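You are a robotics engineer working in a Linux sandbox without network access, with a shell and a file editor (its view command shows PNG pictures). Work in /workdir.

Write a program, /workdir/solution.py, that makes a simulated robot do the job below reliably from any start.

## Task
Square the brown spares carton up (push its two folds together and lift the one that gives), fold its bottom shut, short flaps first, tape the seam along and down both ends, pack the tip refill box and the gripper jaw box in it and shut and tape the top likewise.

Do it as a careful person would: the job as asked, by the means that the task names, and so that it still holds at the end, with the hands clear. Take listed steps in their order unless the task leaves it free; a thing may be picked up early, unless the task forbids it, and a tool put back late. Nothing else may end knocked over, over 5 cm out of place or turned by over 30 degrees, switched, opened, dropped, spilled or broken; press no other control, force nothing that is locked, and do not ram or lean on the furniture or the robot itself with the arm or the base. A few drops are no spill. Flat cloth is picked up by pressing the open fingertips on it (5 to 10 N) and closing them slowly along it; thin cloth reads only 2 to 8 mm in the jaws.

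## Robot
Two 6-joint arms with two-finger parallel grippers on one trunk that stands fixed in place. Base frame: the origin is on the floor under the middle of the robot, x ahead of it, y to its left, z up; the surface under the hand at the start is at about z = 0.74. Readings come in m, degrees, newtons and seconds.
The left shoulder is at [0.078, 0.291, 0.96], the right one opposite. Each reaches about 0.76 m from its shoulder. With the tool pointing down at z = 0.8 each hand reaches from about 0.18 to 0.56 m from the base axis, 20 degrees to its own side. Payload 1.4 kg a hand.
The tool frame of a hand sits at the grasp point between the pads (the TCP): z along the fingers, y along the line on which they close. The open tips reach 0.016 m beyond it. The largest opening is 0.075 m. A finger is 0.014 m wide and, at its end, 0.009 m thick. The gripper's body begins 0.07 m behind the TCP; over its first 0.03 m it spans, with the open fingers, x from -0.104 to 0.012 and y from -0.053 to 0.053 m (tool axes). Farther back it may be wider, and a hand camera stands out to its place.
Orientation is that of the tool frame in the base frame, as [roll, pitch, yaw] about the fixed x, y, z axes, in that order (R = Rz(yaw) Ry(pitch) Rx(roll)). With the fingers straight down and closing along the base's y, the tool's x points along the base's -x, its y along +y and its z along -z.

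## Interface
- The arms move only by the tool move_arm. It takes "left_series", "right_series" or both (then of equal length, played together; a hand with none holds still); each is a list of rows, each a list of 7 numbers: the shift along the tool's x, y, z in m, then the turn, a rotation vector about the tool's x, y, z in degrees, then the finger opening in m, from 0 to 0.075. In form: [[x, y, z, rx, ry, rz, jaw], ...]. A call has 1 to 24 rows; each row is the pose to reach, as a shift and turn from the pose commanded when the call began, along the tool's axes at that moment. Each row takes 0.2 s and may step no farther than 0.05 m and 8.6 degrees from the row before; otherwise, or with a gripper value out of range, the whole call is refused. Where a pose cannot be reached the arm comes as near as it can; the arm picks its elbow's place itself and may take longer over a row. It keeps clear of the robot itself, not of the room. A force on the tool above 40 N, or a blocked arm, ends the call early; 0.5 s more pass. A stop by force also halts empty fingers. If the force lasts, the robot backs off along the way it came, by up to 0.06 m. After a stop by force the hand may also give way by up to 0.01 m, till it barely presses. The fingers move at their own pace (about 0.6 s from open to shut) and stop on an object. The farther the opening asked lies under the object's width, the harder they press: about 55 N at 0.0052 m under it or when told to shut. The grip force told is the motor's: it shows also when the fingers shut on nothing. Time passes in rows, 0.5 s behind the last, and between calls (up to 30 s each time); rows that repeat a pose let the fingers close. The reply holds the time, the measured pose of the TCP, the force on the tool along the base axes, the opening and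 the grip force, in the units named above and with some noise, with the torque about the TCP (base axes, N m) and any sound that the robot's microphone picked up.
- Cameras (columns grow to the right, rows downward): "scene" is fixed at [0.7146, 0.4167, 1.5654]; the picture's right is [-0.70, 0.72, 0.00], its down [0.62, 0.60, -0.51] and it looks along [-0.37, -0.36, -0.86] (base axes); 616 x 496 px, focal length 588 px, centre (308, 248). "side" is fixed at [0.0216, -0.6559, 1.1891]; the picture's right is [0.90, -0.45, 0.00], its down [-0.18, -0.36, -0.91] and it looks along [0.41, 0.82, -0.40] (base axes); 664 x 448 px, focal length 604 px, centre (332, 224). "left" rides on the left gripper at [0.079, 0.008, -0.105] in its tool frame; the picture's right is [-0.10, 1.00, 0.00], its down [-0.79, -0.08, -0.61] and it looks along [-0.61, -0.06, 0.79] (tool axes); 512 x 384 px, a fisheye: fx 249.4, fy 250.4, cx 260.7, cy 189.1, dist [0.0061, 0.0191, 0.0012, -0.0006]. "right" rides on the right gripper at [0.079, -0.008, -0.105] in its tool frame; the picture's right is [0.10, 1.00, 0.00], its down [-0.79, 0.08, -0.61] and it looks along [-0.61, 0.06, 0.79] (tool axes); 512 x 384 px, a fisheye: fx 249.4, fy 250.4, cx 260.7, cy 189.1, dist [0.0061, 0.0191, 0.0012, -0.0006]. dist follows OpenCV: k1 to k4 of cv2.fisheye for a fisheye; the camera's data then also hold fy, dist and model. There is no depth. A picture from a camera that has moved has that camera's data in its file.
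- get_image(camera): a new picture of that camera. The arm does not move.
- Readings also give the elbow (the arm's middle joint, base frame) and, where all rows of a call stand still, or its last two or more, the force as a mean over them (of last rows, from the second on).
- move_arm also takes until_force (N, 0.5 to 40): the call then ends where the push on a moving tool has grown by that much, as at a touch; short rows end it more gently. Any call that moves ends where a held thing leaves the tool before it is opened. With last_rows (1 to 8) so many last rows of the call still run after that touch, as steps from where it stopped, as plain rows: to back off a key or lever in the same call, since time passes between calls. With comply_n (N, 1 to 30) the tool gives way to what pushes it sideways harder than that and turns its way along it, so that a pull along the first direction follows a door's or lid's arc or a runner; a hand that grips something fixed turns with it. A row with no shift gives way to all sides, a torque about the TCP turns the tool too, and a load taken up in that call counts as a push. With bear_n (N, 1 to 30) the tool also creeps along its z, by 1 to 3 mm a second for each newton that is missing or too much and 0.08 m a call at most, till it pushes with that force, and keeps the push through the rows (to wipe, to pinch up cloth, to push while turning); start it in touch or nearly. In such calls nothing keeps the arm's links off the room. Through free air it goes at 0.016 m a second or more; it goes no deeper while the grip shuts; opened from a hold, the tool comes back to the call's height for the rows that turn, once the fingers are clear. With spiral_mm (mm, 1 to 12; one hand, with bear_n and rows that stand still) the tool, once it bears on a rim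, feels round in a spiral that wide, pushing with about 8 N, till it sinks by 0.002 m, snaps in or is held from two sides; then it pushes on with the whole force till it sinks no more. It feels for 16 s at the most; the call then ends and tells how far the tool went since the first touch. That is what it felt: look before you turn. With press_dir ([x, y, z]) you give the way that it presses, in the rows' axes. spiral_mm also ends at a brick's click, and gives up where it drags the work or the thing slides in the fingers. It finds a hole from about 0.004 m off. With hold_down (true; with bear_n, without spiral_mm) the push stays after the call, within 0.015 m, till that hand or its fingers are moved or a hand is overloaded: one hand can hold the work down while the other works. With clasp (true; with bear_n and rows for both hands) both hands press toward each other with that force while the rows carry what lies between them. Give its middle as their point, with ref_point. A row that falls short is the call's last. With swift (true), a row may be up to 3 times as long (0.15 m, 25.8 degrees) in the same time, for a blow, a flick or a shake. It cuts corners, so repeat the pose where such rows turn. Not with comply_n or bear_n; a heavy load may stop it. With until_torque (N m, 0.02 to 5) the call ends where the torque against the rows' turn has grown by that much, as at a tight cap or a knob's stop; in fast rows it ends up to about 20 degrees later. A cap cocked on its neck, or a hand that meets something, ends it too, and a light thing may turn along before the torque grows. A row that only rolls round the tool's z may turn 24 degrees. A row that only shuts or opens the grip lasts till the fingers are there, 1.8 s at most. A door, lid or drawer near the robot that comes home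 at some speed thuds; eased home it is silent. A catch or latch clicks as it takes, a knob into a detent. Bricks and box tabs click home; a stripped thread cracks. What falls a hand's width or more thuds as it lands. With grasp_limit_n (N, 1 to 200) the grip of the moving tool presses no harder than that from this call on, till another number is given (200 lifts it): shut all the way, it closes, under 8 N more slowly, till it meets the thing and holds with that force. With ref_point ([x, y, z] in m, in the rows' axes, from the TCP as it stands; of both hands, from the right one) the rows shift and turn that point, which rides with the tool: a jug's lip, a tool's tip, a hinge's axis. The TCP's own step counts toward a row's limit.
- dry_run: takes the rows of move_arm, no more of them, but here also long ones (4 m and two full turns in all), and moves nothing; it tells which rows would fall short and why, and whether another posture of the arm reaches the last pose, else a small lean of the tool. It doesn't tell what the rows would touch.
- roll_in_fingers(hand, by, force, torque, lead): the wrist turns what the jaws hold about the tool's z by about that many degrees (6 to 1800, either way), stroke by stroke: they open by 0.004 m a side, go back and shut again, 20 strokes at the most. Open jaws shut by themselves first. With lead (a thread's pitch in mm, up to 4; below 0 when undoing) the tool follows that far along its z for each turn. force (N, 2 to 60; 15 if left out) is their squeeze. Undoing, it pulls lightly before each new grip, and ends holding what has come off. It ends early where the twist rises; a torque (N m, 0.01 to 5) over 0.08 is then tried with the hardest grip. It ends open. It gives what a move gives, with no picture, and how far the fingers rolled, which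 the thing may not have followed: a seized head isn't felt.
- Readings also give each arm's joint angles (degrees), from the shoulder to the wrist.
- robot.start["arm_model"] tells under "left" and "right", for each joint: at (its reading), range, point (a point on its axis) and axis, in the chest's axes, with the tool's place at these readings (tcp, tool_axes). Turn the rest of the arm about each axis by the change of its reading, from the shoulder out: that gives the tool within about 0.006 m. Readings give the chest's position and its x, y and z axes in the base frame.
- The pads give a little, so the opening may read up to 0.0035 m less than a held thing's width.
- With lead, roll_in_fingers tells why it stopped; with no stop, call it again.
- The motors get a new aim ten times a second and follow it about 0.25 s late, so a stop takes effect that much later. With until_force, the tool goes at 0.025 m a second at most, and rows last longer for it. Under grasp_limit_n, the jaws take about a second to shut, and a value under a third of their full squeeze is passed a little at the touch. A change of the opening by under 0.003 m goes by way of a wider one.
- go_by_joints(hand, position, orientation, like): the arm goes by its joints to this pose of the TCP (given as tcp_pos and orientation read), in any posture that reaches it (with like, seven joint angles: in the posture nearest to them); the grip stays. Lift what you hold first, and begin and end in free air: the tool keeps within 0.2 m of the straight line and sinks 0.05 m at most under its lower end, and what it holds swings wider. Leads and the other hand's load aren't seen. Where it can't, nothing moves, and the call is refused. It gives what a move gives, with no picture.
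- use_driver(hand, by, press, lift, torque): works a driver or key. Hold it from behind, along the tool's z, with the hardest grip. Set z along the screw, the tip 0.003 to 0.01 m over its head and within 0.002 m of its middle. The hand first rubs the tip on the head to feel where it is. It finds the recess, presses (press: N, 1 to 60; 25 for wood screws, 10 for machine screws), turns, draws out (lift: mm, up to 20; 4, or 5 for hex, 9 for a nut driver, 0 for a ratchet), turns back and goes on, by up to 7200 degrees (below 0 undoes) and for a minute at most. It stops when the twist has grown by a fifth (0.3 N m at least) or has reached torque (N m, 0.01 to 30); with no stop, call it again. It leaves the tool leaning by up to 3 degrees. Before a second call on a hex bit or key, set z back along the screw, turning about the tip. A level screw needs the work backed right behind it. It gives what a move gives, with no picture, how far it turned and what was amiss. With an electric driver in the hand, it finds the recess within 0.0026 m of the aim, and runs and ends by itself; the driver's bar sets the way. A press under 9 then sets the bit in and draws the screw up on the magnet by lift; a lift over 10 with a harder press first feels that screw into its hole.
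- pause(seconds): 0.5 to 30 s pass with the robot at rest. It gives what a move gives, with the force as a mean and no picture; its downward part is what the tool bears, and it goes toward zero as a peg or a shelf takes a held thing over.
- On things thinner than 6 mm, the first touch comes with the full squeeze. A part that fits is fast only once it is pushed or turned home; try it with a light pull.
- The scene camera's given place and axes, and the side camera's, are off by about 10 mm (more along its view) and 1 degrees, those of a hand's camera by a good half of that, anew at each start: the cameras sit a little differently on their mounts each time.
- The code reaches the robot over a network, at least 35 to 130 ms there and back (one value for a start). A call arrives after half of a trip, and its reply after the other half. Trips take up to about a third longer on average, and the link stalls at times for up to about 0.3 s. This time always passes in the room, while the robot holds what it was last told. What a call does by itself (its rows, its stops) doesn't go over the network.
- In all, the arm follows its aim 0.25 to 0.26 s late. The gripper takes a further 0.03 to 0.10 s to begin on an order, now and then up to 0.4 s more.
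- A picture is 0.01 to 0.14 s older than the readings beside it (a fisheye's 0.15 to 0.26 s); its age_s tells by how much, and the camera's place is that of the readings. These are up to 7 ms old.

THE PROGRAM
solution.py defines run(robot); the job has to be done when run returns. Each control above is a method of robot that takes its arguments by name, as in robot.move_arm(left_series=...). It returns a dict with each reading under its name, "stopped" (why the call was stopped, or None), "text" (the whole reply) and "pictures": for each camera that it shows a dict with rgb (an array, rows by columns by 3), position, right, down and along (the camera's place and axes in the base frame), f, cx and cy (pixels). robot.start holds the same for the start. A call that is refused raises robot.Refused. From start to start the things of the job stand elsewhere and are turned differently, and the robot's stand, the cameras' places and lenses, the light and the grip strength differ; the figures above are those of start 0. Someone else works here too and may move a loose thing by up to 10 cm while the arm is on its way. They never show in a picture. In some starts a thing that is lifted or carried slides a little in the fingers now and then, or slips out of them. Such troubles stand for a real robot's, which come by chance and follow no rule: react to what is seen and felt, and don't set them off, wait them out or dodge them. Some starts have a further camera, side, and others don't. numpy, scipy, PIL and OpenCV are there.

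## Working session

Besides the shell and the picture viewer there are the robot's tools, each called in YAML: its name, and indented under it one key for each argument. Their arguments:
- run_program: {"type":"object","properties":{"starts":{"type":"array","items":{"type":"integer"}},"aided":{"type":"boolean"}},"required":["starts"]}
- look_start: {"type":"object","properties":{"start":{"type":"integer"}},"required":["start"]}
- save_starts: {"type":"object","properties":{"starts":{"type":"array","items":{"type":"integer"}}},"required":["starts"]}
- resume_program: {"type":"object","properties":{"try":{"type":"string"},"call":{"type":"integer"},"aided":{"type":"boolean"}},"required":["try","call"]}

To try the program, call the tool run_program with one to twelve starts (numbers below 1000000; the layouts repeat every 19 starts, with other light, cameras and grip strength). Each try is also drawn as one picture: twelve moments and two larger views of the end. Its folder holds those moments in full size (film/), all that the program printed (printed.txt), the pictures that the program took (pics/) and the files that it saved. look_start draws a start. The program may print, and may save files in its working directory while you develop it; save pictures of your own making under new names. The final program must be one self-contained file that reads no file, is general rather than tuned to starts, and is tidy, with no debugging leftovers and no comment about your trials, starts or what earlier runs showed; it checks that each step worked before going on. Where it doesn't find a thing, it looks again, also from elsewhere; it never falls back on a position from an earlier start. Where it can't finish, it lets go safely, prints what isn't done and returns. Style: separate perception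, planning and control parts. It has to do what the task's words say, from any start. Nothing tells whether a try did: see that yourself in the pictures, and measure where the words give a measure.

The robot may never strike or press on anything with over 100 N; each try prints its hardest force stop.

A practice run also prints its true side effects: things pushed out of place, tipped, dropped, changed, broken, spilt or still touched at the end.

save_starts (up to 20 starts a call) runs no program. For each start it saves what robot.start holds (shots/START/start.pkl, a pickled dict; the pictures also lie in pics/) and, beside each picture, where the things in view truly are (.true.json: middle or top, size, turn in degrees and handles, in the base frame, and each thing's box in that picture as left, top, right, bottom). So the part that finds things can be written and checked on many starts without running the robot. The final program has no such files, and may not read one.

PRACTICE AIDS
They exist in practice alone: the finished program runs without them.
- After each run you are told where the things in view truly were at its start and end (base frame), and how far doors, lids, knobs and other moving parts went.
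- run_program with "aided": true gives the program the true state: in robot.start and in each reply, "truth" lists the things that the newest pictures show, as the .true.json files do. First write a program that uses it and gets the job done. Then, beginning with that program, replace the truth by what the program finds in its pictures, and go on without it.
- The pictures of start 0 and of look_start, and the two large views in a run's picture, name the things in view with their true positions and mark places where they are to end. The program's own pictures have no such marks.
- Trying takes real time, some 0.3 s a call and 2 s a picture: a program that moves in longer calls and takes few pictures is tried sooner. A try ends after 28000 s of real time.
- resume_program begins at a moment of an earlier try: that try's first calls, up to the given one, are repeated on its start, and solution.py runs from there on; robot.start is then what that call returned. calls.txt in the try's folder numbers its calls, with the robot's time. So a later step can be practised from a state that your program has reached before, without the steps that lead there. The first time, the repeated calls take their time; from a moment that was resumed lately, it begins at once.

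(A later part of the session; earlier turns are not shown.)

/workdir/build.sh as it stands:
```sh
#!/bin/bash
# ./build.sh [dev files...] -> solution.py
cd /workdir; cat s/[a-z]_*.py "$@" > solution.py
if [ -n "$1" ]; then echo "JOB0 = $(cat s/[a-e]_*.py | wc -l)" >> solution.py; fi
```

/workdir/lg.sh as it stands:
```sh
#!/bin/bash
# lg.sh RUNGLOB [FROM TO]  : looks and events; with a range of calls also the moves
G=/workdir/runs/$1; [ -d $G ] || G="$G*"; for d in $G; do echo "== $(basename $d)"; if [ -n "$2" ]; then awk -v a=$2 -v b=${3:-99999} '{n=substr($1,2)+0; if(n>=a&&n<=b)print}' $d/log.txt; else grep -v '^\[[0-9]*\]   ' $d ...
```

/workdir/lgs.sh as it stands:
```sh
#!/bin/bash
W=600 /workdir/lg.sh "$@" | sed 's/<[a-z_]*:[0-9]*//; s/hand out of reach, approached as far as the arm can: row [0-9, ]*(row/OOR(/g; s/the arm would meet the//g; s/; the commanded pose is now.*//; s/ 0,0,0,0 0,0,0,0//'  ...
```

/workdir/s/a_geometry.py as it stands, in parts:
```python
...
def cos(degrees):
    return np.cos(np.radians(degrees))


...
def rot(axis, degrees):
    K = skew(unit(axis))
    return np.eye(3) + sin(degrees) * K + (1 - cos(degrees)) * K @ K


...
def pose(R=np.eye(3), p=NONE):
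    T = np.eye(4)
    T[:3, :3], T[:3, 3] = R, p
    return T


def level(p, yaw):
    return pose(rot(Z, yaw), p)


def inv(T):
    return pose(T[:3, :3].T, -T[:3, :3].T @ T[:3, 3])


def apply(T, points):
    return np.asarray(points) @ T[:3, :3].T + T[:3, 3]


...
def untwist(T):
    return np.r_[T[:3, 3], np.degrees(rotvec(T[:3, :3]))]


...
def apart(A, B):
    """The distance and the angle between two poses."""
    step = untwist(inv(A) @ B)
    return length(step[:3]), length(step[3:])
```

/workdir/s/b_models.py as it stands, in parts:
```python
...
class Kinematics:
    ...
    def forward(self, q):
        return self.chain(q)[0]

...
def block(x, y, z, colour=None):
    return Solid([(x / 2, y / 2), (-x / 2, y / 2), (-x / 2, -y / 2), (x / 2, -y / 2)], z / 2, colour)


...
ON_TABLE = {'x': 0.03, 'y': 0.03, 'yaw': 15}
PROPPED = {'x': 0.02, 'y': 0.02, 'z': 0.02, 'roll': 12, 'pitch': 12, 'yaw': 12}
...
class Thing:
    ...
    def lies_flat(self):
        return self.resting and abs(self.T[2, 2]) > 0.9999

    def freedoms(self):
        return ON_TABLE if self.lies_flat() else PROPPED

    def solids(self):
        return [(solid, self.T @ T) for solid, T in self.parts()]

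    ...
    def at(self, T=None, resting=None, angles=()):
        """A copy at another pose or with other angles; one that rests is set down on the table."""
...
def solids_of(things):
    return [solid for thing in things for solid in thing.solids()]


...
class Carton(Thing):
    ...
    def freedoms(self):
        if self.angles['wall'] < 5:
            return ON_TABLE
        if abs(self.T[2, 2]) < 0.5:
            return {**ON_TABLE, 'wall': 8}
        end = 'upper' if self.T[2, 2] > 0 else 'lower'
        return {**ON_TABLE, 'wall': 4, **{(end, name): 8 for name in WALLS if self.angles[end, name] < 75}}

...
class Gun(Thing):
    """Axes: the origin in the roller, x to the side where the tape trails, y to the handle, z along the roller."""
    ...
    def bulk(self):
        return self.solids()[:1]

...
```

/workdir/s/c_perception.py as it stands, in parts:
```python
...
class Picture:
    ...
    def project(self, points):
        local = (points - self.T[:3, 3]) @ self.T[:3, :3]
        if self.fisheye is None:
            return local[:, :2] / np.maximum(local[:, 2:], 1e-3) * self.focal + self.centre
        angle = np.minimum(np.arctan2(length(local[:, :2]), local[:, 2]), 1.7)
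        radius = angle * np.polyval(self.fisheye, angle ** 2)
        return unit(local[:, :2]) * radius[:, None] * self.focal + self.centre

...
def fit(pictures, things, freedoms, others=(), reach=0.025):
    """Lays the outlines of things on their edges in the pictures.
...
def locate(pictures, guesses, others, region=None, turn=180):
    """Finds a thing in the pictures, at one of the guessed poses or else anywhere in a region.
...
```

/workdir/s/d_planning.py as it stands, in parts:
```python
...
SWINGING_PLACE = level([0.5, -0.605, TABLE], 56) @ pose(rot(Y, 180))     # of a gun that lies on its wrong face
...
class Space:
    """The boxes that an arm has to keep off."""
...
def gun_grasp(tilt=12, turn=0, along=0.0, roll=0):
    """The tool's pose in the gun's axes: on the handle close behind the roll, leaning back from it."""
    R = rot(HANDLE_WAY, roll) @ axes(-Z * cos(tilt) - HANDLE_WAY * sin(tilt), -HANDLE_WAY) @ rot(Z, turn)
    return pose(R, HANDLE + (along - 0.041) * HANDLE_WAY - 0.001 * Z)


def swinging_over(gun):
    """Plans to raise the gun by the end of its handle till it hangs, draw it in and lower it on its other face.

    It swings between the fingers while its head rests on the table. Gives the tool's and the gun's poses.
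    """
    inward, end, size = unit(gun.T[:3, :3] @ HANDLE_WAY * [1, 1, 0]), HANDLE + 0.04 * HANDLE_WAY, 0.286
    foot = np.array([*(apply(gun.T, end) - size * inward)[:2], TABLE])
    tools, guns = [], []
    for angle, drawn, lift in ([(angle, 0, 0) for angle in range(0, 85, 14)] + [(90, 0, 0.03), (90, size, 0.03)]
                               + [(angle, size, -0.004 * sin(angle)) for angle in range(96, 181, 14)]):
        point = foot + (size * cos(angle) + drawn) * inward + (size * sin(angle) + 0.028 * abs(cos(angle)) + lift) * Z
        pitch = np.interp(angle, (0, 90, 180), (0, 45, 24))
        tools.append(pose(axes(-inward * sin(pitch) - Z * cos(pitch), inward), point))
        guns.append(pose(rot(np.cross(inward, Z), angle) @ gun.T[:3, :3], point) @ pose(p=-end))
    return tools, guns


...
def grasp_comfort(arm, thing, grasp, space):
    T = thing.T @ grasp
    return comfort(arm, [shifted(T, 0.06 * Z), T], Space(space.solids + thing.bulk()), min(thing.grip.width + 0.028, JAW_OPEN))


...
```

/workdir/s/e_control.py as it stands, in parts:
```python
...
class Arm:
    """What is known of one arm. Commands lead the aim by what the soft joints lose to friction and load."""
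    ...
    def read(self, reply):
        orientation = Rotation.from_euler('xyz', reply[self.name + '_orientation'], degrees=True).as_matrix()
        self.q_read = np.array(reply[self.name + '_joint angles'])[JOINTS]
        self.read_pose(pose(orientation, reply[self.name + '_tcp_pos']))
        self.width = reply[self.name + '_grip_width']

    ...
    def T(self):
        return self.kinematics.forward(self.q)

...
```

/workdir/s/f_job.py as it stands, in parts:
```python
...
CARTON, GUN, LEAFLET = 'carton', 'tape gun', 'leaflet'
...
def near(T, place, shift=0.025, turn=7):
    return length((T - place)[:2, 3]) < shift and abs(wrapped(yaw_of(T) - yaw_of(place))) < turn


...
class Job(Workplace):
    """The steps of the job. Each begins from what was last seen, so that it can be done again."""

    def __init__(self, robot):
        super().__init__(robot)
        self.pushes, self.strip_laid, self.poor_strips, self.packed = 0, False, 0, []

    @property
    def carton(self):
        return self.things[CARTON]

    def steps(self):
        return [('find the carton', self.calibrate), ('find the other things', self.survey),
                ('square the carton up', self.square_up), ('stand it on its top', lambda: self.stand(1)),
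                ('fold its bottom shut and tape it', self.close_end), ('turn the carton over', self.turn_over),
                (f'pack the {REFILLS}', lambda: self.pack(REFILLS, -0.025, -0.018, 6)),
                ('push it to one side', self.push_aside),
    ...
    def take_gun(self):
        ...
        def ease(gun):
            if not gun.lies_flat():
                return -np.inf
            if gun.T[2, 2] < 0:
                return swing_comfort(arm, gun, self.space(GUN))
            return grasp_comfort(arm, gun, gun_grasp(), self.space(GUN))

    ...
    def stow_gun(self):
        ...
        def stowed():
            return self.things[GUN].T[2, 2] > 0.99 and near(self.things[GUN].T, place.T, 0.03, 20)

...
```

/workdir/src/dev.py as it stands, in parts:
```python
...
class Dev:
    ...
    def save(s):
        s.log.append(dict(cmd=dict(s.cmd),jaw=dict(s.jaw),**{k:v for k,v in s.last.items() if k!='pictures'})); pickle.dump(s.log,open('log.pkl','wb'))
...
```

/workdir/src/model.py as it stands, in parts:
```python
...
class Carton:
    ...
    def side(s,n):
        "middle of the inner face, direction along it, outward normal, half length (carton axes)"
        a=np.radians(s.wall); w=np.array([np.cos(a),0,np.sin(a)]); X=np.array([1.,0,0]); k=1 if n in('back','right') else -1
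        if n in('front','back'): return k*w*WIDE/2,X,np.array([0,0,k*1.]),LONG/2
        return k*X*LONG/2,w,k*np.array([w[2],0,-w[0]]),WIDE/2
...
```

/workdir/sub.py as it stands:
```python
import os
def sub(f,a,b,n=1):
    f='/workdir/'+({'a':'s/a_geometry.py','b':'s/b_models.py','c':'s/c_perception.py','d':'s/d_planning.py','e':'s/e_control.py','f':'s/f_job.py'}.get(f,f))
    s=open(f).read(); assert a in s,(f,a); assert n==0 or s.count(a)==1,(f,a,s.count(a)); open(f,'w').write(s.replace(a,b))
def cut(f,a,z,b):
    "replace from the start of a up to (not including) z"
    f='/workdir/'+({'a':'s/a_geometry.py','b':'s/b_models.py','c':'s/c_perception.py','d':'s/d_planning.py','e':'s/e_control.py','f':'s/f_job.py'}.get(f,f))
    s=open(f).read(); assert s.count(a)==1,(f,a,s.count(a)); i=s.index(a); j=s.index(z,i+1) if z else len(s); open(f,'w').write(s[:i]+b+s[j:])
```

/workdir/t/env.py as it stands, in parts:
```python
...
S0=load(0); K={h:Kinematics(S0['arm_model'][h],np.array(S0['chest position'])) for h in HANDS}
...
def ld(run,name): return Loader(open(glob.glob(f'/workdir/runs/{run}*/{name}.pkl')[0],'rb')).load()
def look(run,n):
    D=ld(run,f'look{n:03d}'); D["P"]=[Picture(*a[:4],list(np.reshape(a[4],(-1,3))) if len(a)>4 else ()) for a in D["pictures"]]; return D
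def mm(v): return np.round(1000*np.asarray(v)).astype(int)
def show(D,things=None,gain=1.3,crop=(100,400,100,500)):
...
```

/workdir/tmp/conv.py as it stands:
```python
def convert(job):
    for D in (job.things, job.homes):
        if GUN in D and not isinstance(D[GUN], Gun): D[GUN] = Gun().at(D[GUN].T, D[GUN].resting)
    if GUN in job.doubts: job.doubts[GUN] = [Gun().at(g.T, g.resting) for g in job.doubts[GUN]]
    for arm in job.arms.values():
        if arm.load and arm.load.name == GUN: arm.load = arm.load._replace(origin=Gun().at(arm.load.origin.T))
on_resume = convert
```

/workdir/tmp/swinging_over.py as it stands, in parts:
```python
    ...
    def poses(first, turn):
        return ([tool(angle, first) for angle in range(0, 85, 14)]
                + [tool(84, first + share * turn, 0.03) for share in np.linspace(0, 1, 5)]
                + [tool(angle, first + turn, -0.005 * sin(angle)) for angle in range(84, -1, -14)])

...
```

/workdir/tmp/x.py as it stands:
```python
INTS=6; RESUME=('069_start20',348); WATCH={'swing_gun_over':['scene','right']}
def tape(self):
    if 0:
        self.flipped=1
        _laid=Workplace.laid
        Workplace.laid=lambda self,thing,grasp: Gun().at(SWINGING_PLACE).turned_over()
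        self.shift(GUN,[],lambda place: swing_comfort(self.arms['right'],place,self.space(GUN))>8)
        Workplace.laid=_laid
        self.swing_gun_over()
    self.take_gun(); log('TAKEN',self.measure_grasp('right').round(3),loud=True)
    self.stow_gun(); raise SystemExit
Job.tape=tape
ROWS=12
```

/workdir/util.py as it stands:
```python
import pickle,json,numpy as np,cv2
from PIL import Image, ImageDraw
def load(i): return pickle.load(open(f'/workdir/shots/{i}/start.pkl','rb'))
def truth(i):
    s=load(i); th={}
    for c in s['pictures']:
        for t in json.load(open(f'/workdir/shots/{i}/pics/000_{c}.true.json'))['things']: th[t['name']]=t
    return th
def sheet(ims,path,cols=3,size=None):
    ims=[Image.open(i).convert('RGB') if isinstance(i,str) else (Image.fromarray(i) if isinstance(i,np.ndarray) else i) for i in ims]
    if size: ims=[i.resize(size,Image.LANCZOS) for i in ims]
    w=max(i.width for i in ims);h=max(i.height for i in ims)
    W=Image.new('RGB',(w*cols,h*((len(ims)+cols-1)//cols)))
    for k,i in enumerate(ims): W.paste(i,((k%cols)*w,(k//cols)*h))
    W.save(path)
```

View /workdir/tmp/a.png

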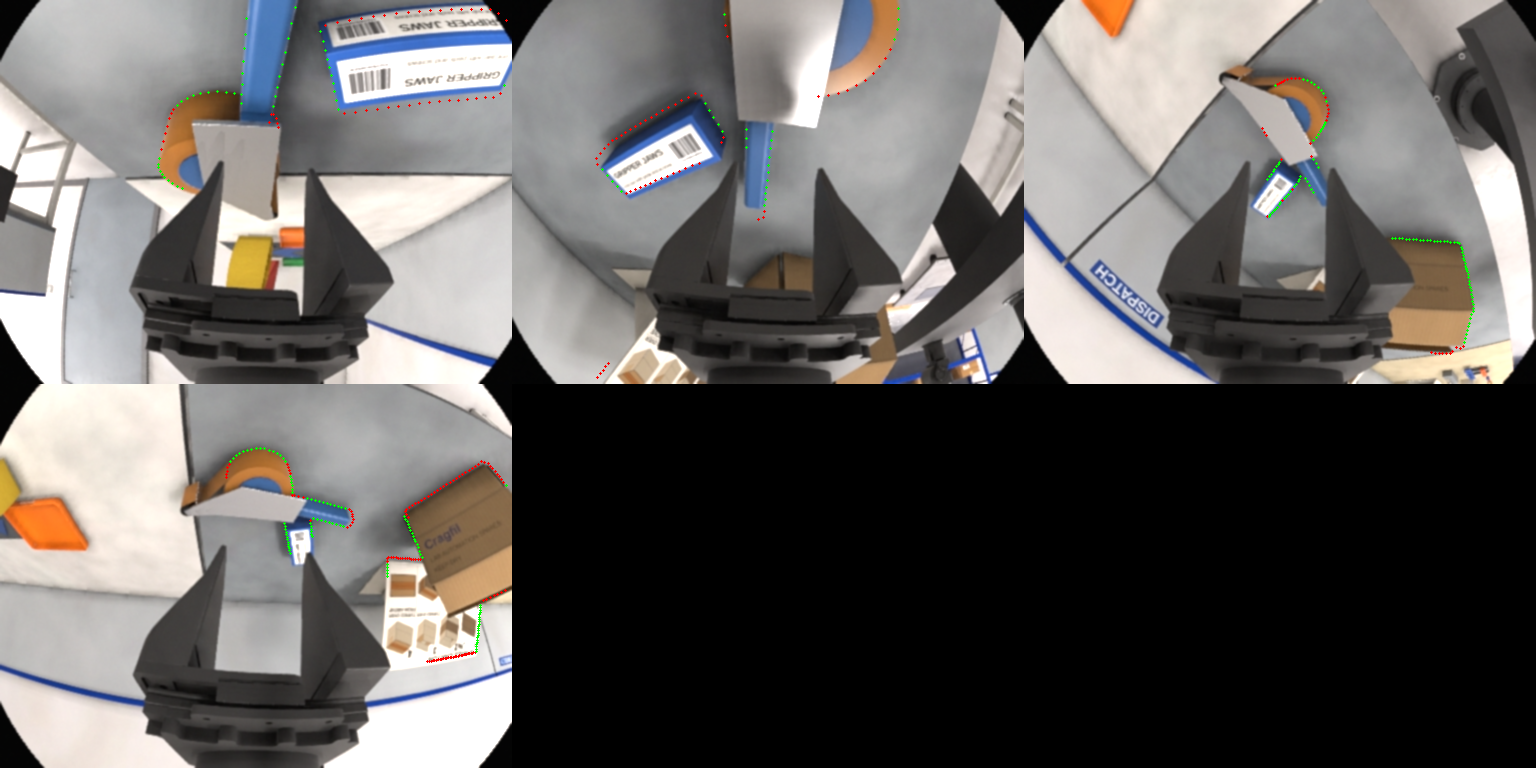

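```bash
cd /workdir; export OMP_NUM_THREADS=1; python3 - <<'E'
from sub import *
sub('b',"return self.resting and abs(self.T[2, 2]) > 0.9999","return self.resting and self.T[2, 2] > 0.9999")
sub('b',"        return self.solids()[:1]","        roll, *_, frame = self.solids()\n        return [roll, frame]")
sub('f',"            if not gun.lies_flat():\n","            if not gun.resting or abs(gun.T[2, 2]) < 0.99:\n")
E
grep -n "lies_flat" s/*.py; python3 - <<'E'
exec(open('/workdir/t/env.py').read())
arm=Arm('right',S0)
for x,y,yaw in ((0.23,-0.586,0),(0.34,-0.61,0),(0.34,-0.49,0),(0.29,-0.64,0)):
    print(grasp_comfort(arm,Gun().at(level([x,y,0],yaw)),gun_grasp(),Space([])),end=' ')
for n in (2,3,4,5,6):
    D=look('070_start20',n); t0=time.time()
    g,v=locate(D['P'],D['guesses'][:1],D['others']); r=fit(D['P'],[g],[g.freedoms()],D['others'])
    print(n,v,r.found[0],r.expected[0],r.scatter,mm((g.T-D['true'].T)[:3,3]),apart(g.T,D['true'].T)[1],g.T[2,2])
E
```

```text
s/b_models.py:170:    def lies_flat(self):
s/b_models.py:174:        return ON_TABLE if self.lies_flat() else PROPPED
s/b_models.py:326:        return 0.6 if self.lies_flat() else 0.7
13.776162099176391 11.57836061699267 19.5113520479619 2.3510452953371472 2 lost 22 35.0 0.004484804710677624 [-16 -11  -6] 3.7009950315923645 -1.0
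3 lost 50 79.0 0.003367339259816724 [-16 -11  -6] 3.7009571585845173 -1.0
4 seen 116 157.0 0.0023525215415045046 [-12 -18   4] 1.9388540505171903 -0.9963904433327545
5 seen 36 47.0 0.004270439344967118 [-17 -13  -4] 2.058076602927017 -0.9991627128825223
6 seen 48 61.0 0.006375431874035065 [-13 -24   2] 2.1669772976933404 -0.997232747267171
```

```bash
cd /workdir; export OMP_NUM_THREADS=1; python3 - <<'E'
from sub import *
cut('b',"    def lies_flat(self):","    def solids(self)",'''    def freedoms(self):
        return ON_TABLE if self.resting and self.T[2, 2] > 0.9999 else PROPPED

''')
sub('b',"""    @property
    def plainness(self):""",'''    def lies_flat(self):
        """Whether it lies on the table on either face; on the wrong one it slopes a little."""
        return self.resting and abs(self.T[2, 2]) > 0.99

    @property
    def plainness(self):''')
sub('f',"            if not gun.resting or abs(gun.T[2, 2]) < 0.99:\n","            if not gun.lies_flat():\n")
sub('f',"return self.things[GUN].T[2, 2] > 0.99 and near(","return self.things[GUN].T[2, 2] > 0.99 and near(")
E
sed -i "s/RESUME=('069_start20',348)/RESUME=('070_start20',374)/; s/INTS=6/INTS=3/" tmp/x.py;  ./build.sh dev.py tmp/conv.py tmp/x.py
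```

```text
(no output)
```

resume_program:
  try: "070_start20"
  call: 374
  aided: true

```text
start 20: the program ran to its end; ended at 807 s after 49 calls; force stops 0; side effects: spares gun is still touched; picture: runs/071_start20/film.png
truly, at the start (base frame, m): brown spares carton middle [0.455, 0.088, 0.742], turned -106.0 degrees; tip refill box middle [0.516, 0.347, 0.761], turned 1.0 degrees; brown spares carton inside top [0.412, 0.1, 0.813], turned -106.0 degrees; gripper jaw box middle [0.578, -0.242, 0.758], turned -132.0 degrees; blue tape gun middle [0.38, -0.329, 0.769], turned -82.0 degrees; brown spares carton right top flap middle [0.486, -0.103, 0.744], turned to -0.0 degrees (shut 90.0, open 0.0); brown spares carton right wall middle [0.407, -0.081, 0.744], turned to 2.0 degrees (shut 90.0, open 0.0)
truly, at the end (base frame, m): brown spares carton middle [0.393, -0.089, 0.861], turned -32.0 degrees; tip refill box middle [0.516, 0.366, 0.761], turned 1.0 degrees; gripper jaw box middle [0.586, -0.354, 0.758], turned -163.0 degrees; blue tape gun middle [0.452, -0.428, 0.767], turned -102.0 degrees; brown spares carton front top flap middle [0.394, -0.089, 0.775], turned to 1.4 degrees (shut 90.0, open 0.0); brown spares carton right wall middle [0.525, -0.088, 0.861], turned to 87.2 degrees (shut 90.0, open 0.0); brown spares carton left wall middle [0.344, 0.027, 0.861], turned to 87.2 degrees (shut 90.0, open 0.0); brown spares carton right bottom flap middle [0.496, -0.067, 0.905], turned to 95.3 degrees (shut 90.0, open 0.0); brown spares carton left bottom flap middle [0.373, 0.006, 0.905], turned to 95.4 degrees (shut 90.0, open 0.0); brown spares carton front bottom flap middle [0.408, -0.066, 0.934],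 turned to 51.6 degrees (shut 90.0, open 0.0); brown spares carton back bottom flap middle [0.461, 0.005, 0.934], turned to 51.3 degrees (shut 90.0, open 0.0); brown spares carton left top flap middle [0.344, 0.027, 0.779], turned to 0.0 degrees (shut 90.0, open 0.0); brown spares carton back wall middle [0.476, 0.028, 0.861], turned to 92.8 degrees (shut 90.0, open 0.0); brown spares carton back top flap middle [0.475, 0.027, 0.775], turned to 1.8 degrees (shut 90.0, open 0.0)
truly, parts that move: brown spares carton right top flap turns from 90 (shut) to 0 (open) degrees: -0 at the start, -0 to -0 on the way, 0 at the end; brown spares carton right wall turns from 90 (shut) to 0 (open) degrees: 2 at the start, 2 to 87.2 on the way, 87.2 at the end; brown spares carton left wall turns from 90 (shut) to 0 (open) degrees: 87.2 at the start, 87.2 to 87.2 on the way, 87.2 at the end; brown spares carton left bottom flap turns from 90 (shut) to 0 (open) degrees: 95.4 at the start, 95.4 to 95.4 on the way, 95.4 at the end; brown spares carton back bottom flap turns from 90 (shut) to 0 (open) degrees: 51.3 at the start, 51.3 to 51.3 on the way, 51.3 at the end; brown spares carton back wall turns from 90 (shut) to 0 (open) degrees: 92.8 at the start, 92.8 to 92.8 on the way, 92.8 at the end; brown spares carton left top flap turns from 90 (shut) to 0 (open) degrees: 0 at the start, 0 to 0 on the way, 0 at the end; brown spares carton front bottom flap turns from 90 (shut) to 0 (open) degrees: 51.6 at the start, 51.6 to 51.6 on the way, 51.6 at the end
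[380] INTERRUPTED grip:156<pick:164 the fingers met the tape gun
[394] INTERRUPTED grip:156<pick:164 the fingers met the tape gun
[409] INTERRUPTED grip:156<pick:164 the fingers met the tape gun
[423] INTERRUPTED grip:156<pick:164 the fingers met the tape gun
[423] END 807s cpu 49
```

```bash
cd /workdir; C=170 ./lgs.sh 071_start20 | grep -v "go:\|view:\|release:\|put:"; ls runs/071_start20 | grep jpg
```

```text
== 071_start20
[374] STEP fold its bottom shut and tape it 704s cpu 1
[379] L1 confirm:82 tape gun seen 46/58 s3.9 0s [458 -589 770] y176 err [-4 -5 -3] 2.0
[380] INTERRUPTED grip:156 the fingers met the tape gun
[388] L2 find:69 tape gun seen 48/62 s6.4 1s [460 -599 778] y174 err [0 -15 1] 0.6
[393] L3 confirm:82 tape gun seen 43/61 s3.9 0s [456 -589 773] y175 err [-4 -5 -2] 1.2
[394] INTERRUPTED grip:156 the fingers met the tape gun
[402] L4 find:69 tape gun seen 46/61 s6.3 1s [459 -600 778] y174 err [-4 -15 2] 1.7
[408] L5 confirm:82 tape gun seen 43/61 s3.9 0s [454 -590 772] y174 err [-9 -5 -2] 1.3
[409] INTERRUPTED grip:156 the fingers met the tape gun
[417] L6 find:69 tape gun seen 45/61 s6.5 15s [462 -602 778] y174 err [-1 -15 1] 0.5
[422] L7 confirm:82 tape gun seen 42/58 s3.9 0s [458 -591 773] y175 err [-5 -5 -2] 1.0
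[423] INTERRUPTED grip:156 the fingers met the tape gun
[423] END 807s cpu 49
```

```bash
cd /workdir; export OMP_NUM_THREADS=1; grep "grip:" runs/071_start20/log.txt | head -4; python3 - <<'E'
exec(open('/workdir/t/env.py').read())
arm=Arm('right',S0)
D=look('071_start20',1); g=D['guesses'][0]; sp=Space(solids_of(D['others']))
ways = [w for w in product((12, 30, 50, -5, -25), (0, 180), (0, 0.02, 0.05), (0, 22, -22, 180, 158, -158)) if (g.T@gun_grasp(*w))[2,2]<-0.2]
goal=g.at(SWINGING_PLACE)
for w in ways:
    c=grasp_comfort(arm,g,gun_grasp(*w),sp)
    if c>-5 and w[3]==180: print(w,round(c),round(grasp_comfort(arm,goal,gun_grasp(*w),sp)))
M=[m for m in ld('071_start20','moves') if m['n']==380][0]
print(untwist(inv(gun_grasp(12,180,0.02,180))@inv(g.T)@arm.kinematics.forward(M['aim']))*[1e3,1e3,1e3,1,1,1])
print(mm(apply(inv(g.T),arm.kinematics.forward(M['aim'])[:3,3])),mm(apply(inv(g.T),arm.kinematics.forward(M['q'])[:3,3])), (inv(g.T)@arm.kinematics.forward(M['aim']))[:3,:3].round(2))
D['P']=D['P'][2:]; show(D)
E
```

```text
[376]   go:145<grip:151 r e[ 3 -2  1] w50 F[-3  0  0] | [434 -40 861] y-33 r-0 p0 w87 52,95,51,95
[379] L1 confirm:82<grip:152 tape gun seen 46/58 s3.9 0s [ 458 -589  770] y176 err [-4 -5 -3] 2.0
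[380]   grip:154<pick:164 r e[-4 -2 11] w50 F[-1  1  6] | [434 -40 861] y-33 r-0 p-0 w87 52,95,51,95
[380] INTERRUPTED grip:156<pick:164 the fingers met the tape gun
(12, 0, 0, 180) 12 -187
(12, 0, 0.02, 180) 6 -185
(12, 0, 0.05, 180) 3 -180
(12, 180, 0, 180) -4 -4
(12, 180, 0.02, 180) 6 7
(12, 180, 0.05, 180) 2 31
(30, 0, 0, 180) 7 -186
(30, 0, 0.02, 180) 6 -182
(30, 0, 0.05, 180) 0 -176
(30, 180, 0.02, 180) 13 21
(30, 180, 0.05, 180) 0 26
(50, 180, 0, 180) 5 5
(50, 180, 0.02, 180) 6 15
(50, 180, 0.05, 180) 0 6
(-5, 0, 0, 180) 4 -192
(-5, 0, 0.02, 180) 6 -190
(-5, 0, 0.05, 180) 5 -187
(-5, 180, 0.05, 180) 2 13
(-25, 0, 0, 180) -3 -199
(-25, 0, 0.02, 180) 9 -197
(-25, 0, 0.05, 180) 3 -195
[  3.6  -5.3   2.8   1.8 -19.5   0.8]
[  9 215   1] [ 12 213 -10] [[-0.1 -1.   0.1]
 [ 0.8 -0.2 -0.5]
 [ 0.5  0.   0.8]]
```

```bash
cd /workdir; export OMP_NUM_THREADS=1; python3 - <<'E'
exec(open('/workdir/t/env.py').read())
ims=[]
for n,k in((1,2),(2,1)):
    D=look('071_start20',n); r=fit(D['P'],[D['thing']],[PROPPED],D['others']); p=copy.copy(D['P'][k]); p.T=r.cameras[k]; g=r.things[0]
    im=cv2.resize(np.uint8(np.clip(p.rgb,0,255)),None,fx=1.5,fy=1.5)
    for s,T in g.solids():
        for q in p.project(apply(T,s.marks)): cv2.circle(im,tuple((q*1.5).astype(int)),1,(255,0,0) if s.colour is None else (0,255,0),-1)
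    ims.append(im)
Image.fromarray(np.hstack(ims)).save('tmp/a.png')
E
```

```text
(no output)
```

View /workdir/tmp/a.png

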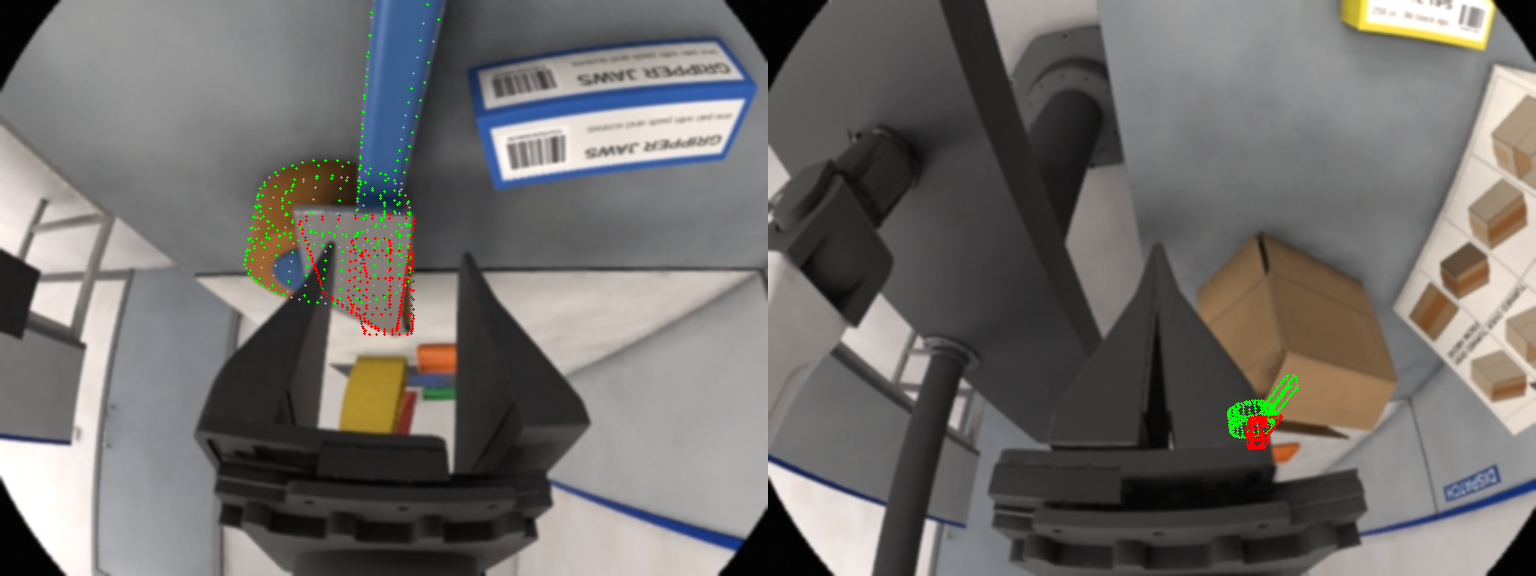

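```bash
cd /workdir; export OMP_NUM_THREADS=1; python3 - <<'E'
from sub import *
sub('b',"        roll, *_, frame = self.solids()\n        return [roll, frame]","        roll, *_, (_, frame) = self.solids()\n        return [roll, (block(0.07, 0.224, 0.002), frame)]")
sub('d',"HANDLE_WAY - 0.001 * Z)","HANDLE_WAY - (0.004 - 0.003 * cos(roll)) * Z)")
sub('d',"(0, 180), (0, 0.02, 0.05), (0, 22,","(0, 180), (0, 0.03, 0.06), (0, 22,")
E
python3 - <<'E'
exec(open('/workdir/t/env.py').read())
arm=Arm('right',S0)
D=look('071_start20',1); g=D['guesses'][0]; sp=Space(solids_of(D['others']))
ways = [w for w in product((12, 30, 50, -5, -25), (0, 180), (0, 0.03, 0.06), (180,))]
goal=g.at(SWINGING_PLACE)
print([(w[:3],round(c),round(grasp_comfort(arm,goal,gun_grasp(*w),sp))) for w in ways for c in [grasp_comfort(arm,g,gun_grasp(*w),sp)] if c>0])
print(grasp_comfort(arm,Gun().at(level([0.34,-0.49,0],0)),gun_grasp(),Space([])))
E
./build.sh dev.py tmp/conv.py tmp/x.py
```

```text
[((12, 0, 0.03), 1, -183), ((12, 0, 0.06), 20, -178), ((12, 180, 0.06), 11, 38), ((30, 0, 0.06), 15, -174), ((30, 180, 0), 5, 5), ((30, 180, 0.03), 7, 12), ((30, 180, 0.06), 15, 24), ((50, 0, 0), 4, -190), ((50, 0, 0.06), 4, -189), ((50, 180, 0), 4, 4), ((50, 180, 0.03), 5, 12), ((50, 180, 0.06), 2, -12), ((-5, 0, 0.03), 4, -189), ((-5, 0, 0.06), 25, -185), ((-5, 180, 0.06), 6, 11), ((-25, 0, 0.03), 3, -197), ((-25, 0, 0.06), 21, -194)]
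15.524365456795373
```

resume_program:
  try: "070_start20"
  call: 374
  aided: true

```text
start 20: the program ran to its end; ended at 843 s after 92 calls; force stops 0; side effects: none; picture: runs/072_start20/film.png
truly, at the start (base frame, m): brown spares carton middle [0.455, 0.088, 0.742], turned -106.0 degrees; tip refill box middle [0.516, 0.347, 0.761], turned 1.0 degrees; brown spares carton inside top [0.412, 0.1, 0.813], turned -106.0 degrees; gripper jaw box middle [0.578, -0.242, 0.758], turned -132.0 degrees; blue tape gun middle [0.38, -0.329, 0.769], turned -82.0 degrees; brown spares carton right top flap middle [0.486, -0.103, 0.744], turned to -0.0 degrees (shut 90.0, open 0.0); brown spares carton right wall middle [0.407, -0.081, 0.744], turned to 2.0 degrees (shut 90.0, open 0.0)
truly, at the end (base frame, m): brown spares carton middle [0.393, -0.089, 0.861], turned -32.0 degrees; tip refill box middle [0.516, 0.366, 0.761], turned 1.0 degrees; brown spares carton inside top [0.432, -0.029, 0.906], turned -32.0 degrees; gripper jaw box middle [0.58, -0.333, 0.758], turned -180.0 degrees; blue tape gun middle [0.384, -0.448, 0.769], turned -81.0 degrees; brown spares carton left wall middle [0.344, 0.027, 0.861], turned to 87.2 degrees (shut 90.0, open 0.0); brown spares carton left bottom flap middle [0.373, 0.006, 0.905], turned to 95.4 degrees (shut 90.0, open 0.0); brown spares carton front top flap middle [0.394, -0.089, 0.775], turned to 1.4 degrees (shut 90.0, open 0.0); brown spares carton back bottom flap middle [0.461, 0.005, 0.934], turned to 51.3 degrees (shut 90.0, open 0.0); brown spares carton front bottom flap middle [0.408, -0.066, 0.934], turned to 51.6 degrees (shut 90.0, open 0.0); brown spares carton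 left top flap middle [0.344, 0.027, 0.779], turned to 0.0 degrees (shut 90.0, open 0.0); brown spares carton back wall middle [0.476, 0.028, 0.861], turned to 92.8 degrees (shut 90.0, open 0.0); brown spares carton right wall middle [0.525, -0.088, 0.861], turned to 87.2 degrees (shut 90.0, open 0.0); brown spares carton right top flap middle [0.525, -0.088, 0.779], turned to 0.0 degrees (shut 90.0, open 0.0); brown spares carton right bottom flap middle [0.496, -0.067, 0.905], turned to 95.3 degrees (shut 90.0, open 0.0); brown spares carton back top flap middle [0.475, 0.027, 0.775], turned to 1.8 degrees (shut 90.0, open 0.0)
truly, parts that move: brown spares carton right top flap turns from 90 (shut) to 0 (open) degrees: -0 at the start, -0 to -0 on the way, 0 at the end; brown spares carton right wall turns from 90 (shut) to 0 (open) degrees: 2 at the start, 2 to 87.2 on the way, 87.2 at the end; brown spares carton left wall turns from 90 (shut) to 0 (open) degrees: 87.2 at the start, 87.2 to 87.2 on the way, 87.2 at the end; brown spares carton left bottom flap turns from 90 (shut) to 0 (open) degrees: 95.4 at the start, 95.4 to 95.4 on the way, 95.4 at the end; brown spares carton back bottom flap turns from 90 (shut) to 0 (open) degrees: 51.3 at the start, 51.3 to 51.3 on the way, 51.3 at the end; brown spares carton left top flap turns from 90 (shut) to 0 (open) degrees: 0 at the start, 0 to 0 on the way, 0 at the end; brown spares carton back wall turns from 90 (shut) to 0 (open) degrees: 92.8 at the start, 92.8 to 92.8 on the way, 92.8 at the end; brown spares carton front bottom flap turns from 90 (shut) to 0 (open) degrees: 51.6 at the start, 51.6 to 51.6 on the way, 51.6 at the end
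[454] TAKEN [[ 0.1 -1.   0.   0. ]
 [-1.  -0.1 -0.2  0.2]
 [ 0.2 -0.  -1.  -0. ]
 [ 0.   0.   0.   1. ]]
[466] END 842s cpu 30
```

```bash
cd /workdir; C=170 ./lgs.sh 072_start20 | grep -v "go:\|view:\|release:\|put:\|grip:15[47]"; ls runs/072_start20 | grep jpg
```

```text
== 072_start20
[374] STEP fold its bottom shut and tape it 704s cpu 1
[380] L1 confirm:82 tape gun seen 51/73 s3.8 0s [459 -587 775] y176 err [-3 -3 -1] 1.0
[396] L2 find:69 tape gun seen 48/58 s5.0 0s [505 -610 773] y-124 err [-2 -9 2] 0.7
[400] L3 confirm:82 tape gun seen 34/40 s5.2 0s [500 -614 771] y-124 err [-6 -13 -4] 1.9
[421] L4 find:69 tape gun seen 33/33 s5.2 0s [389 -390 774] y-159 err [-9 -15 9] 2.9
[425] L5 confirm:82 tape gun seen 59/59 s3.6 0s [388 -381 770] y-159 err [-10 -6 4] 0.9
[444] L6 find:69 tape gun seen 51/51 s3.3 0s [351 -491 769] y1 err [1 -4 0] 0.0
[448] L7 confirm:82 tape gun seen 56/57 s3.6 0s [352 -491 769] y2 err [2 -4 0] 1.0
[454] L8 measure_grasp:173 grasp 26/26 [1.2 -1. -0.8 0.1 0.8 -0.6]
[454] TAKEN [[0.1 -1. 0. 0. ]
 [-1. -0.1 -0.2 0.2]
 [0.2 -0. -1. -0. ]
 [0. 0. 0. 1. ]]
[466] L9 find:69 tape gun seen 51/54 s3.5 0s [347 -609 769] y0 err [1 -6 0] 0.3
[466] END 842s cpu 30
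w0413_scene.jpg
w0414_right.jpg
```

```bash
cd /workdir; export OMP_NUM_THREADS=1; python3 - <<'E'
from sub import *
sub('d',"        guns.append(pose(rot(np.cross(inward, Z), angle) @ gun.T[:3, :3], point) @ pose(p=-end))","        askew = rot(Z, -22 * (angle > 90))\n        guns.append(pose(askew @ rot(np.cross(inward, Z), angle) @ gun.T[:3, :3], point) @ pose(p=-end))")
sub('d',"    It swings between the fingers while its head rests on the table. Gives the tool's and the gun's poses.","    It swings between the fingers, and comes down askew since its roll lies to one side. Gives the tool's and the gun's poses.")
E
echo "INTS=16" > tmp/x.py; ./build.sh dev.py tmp/x.py
```

```text
(no output)
```

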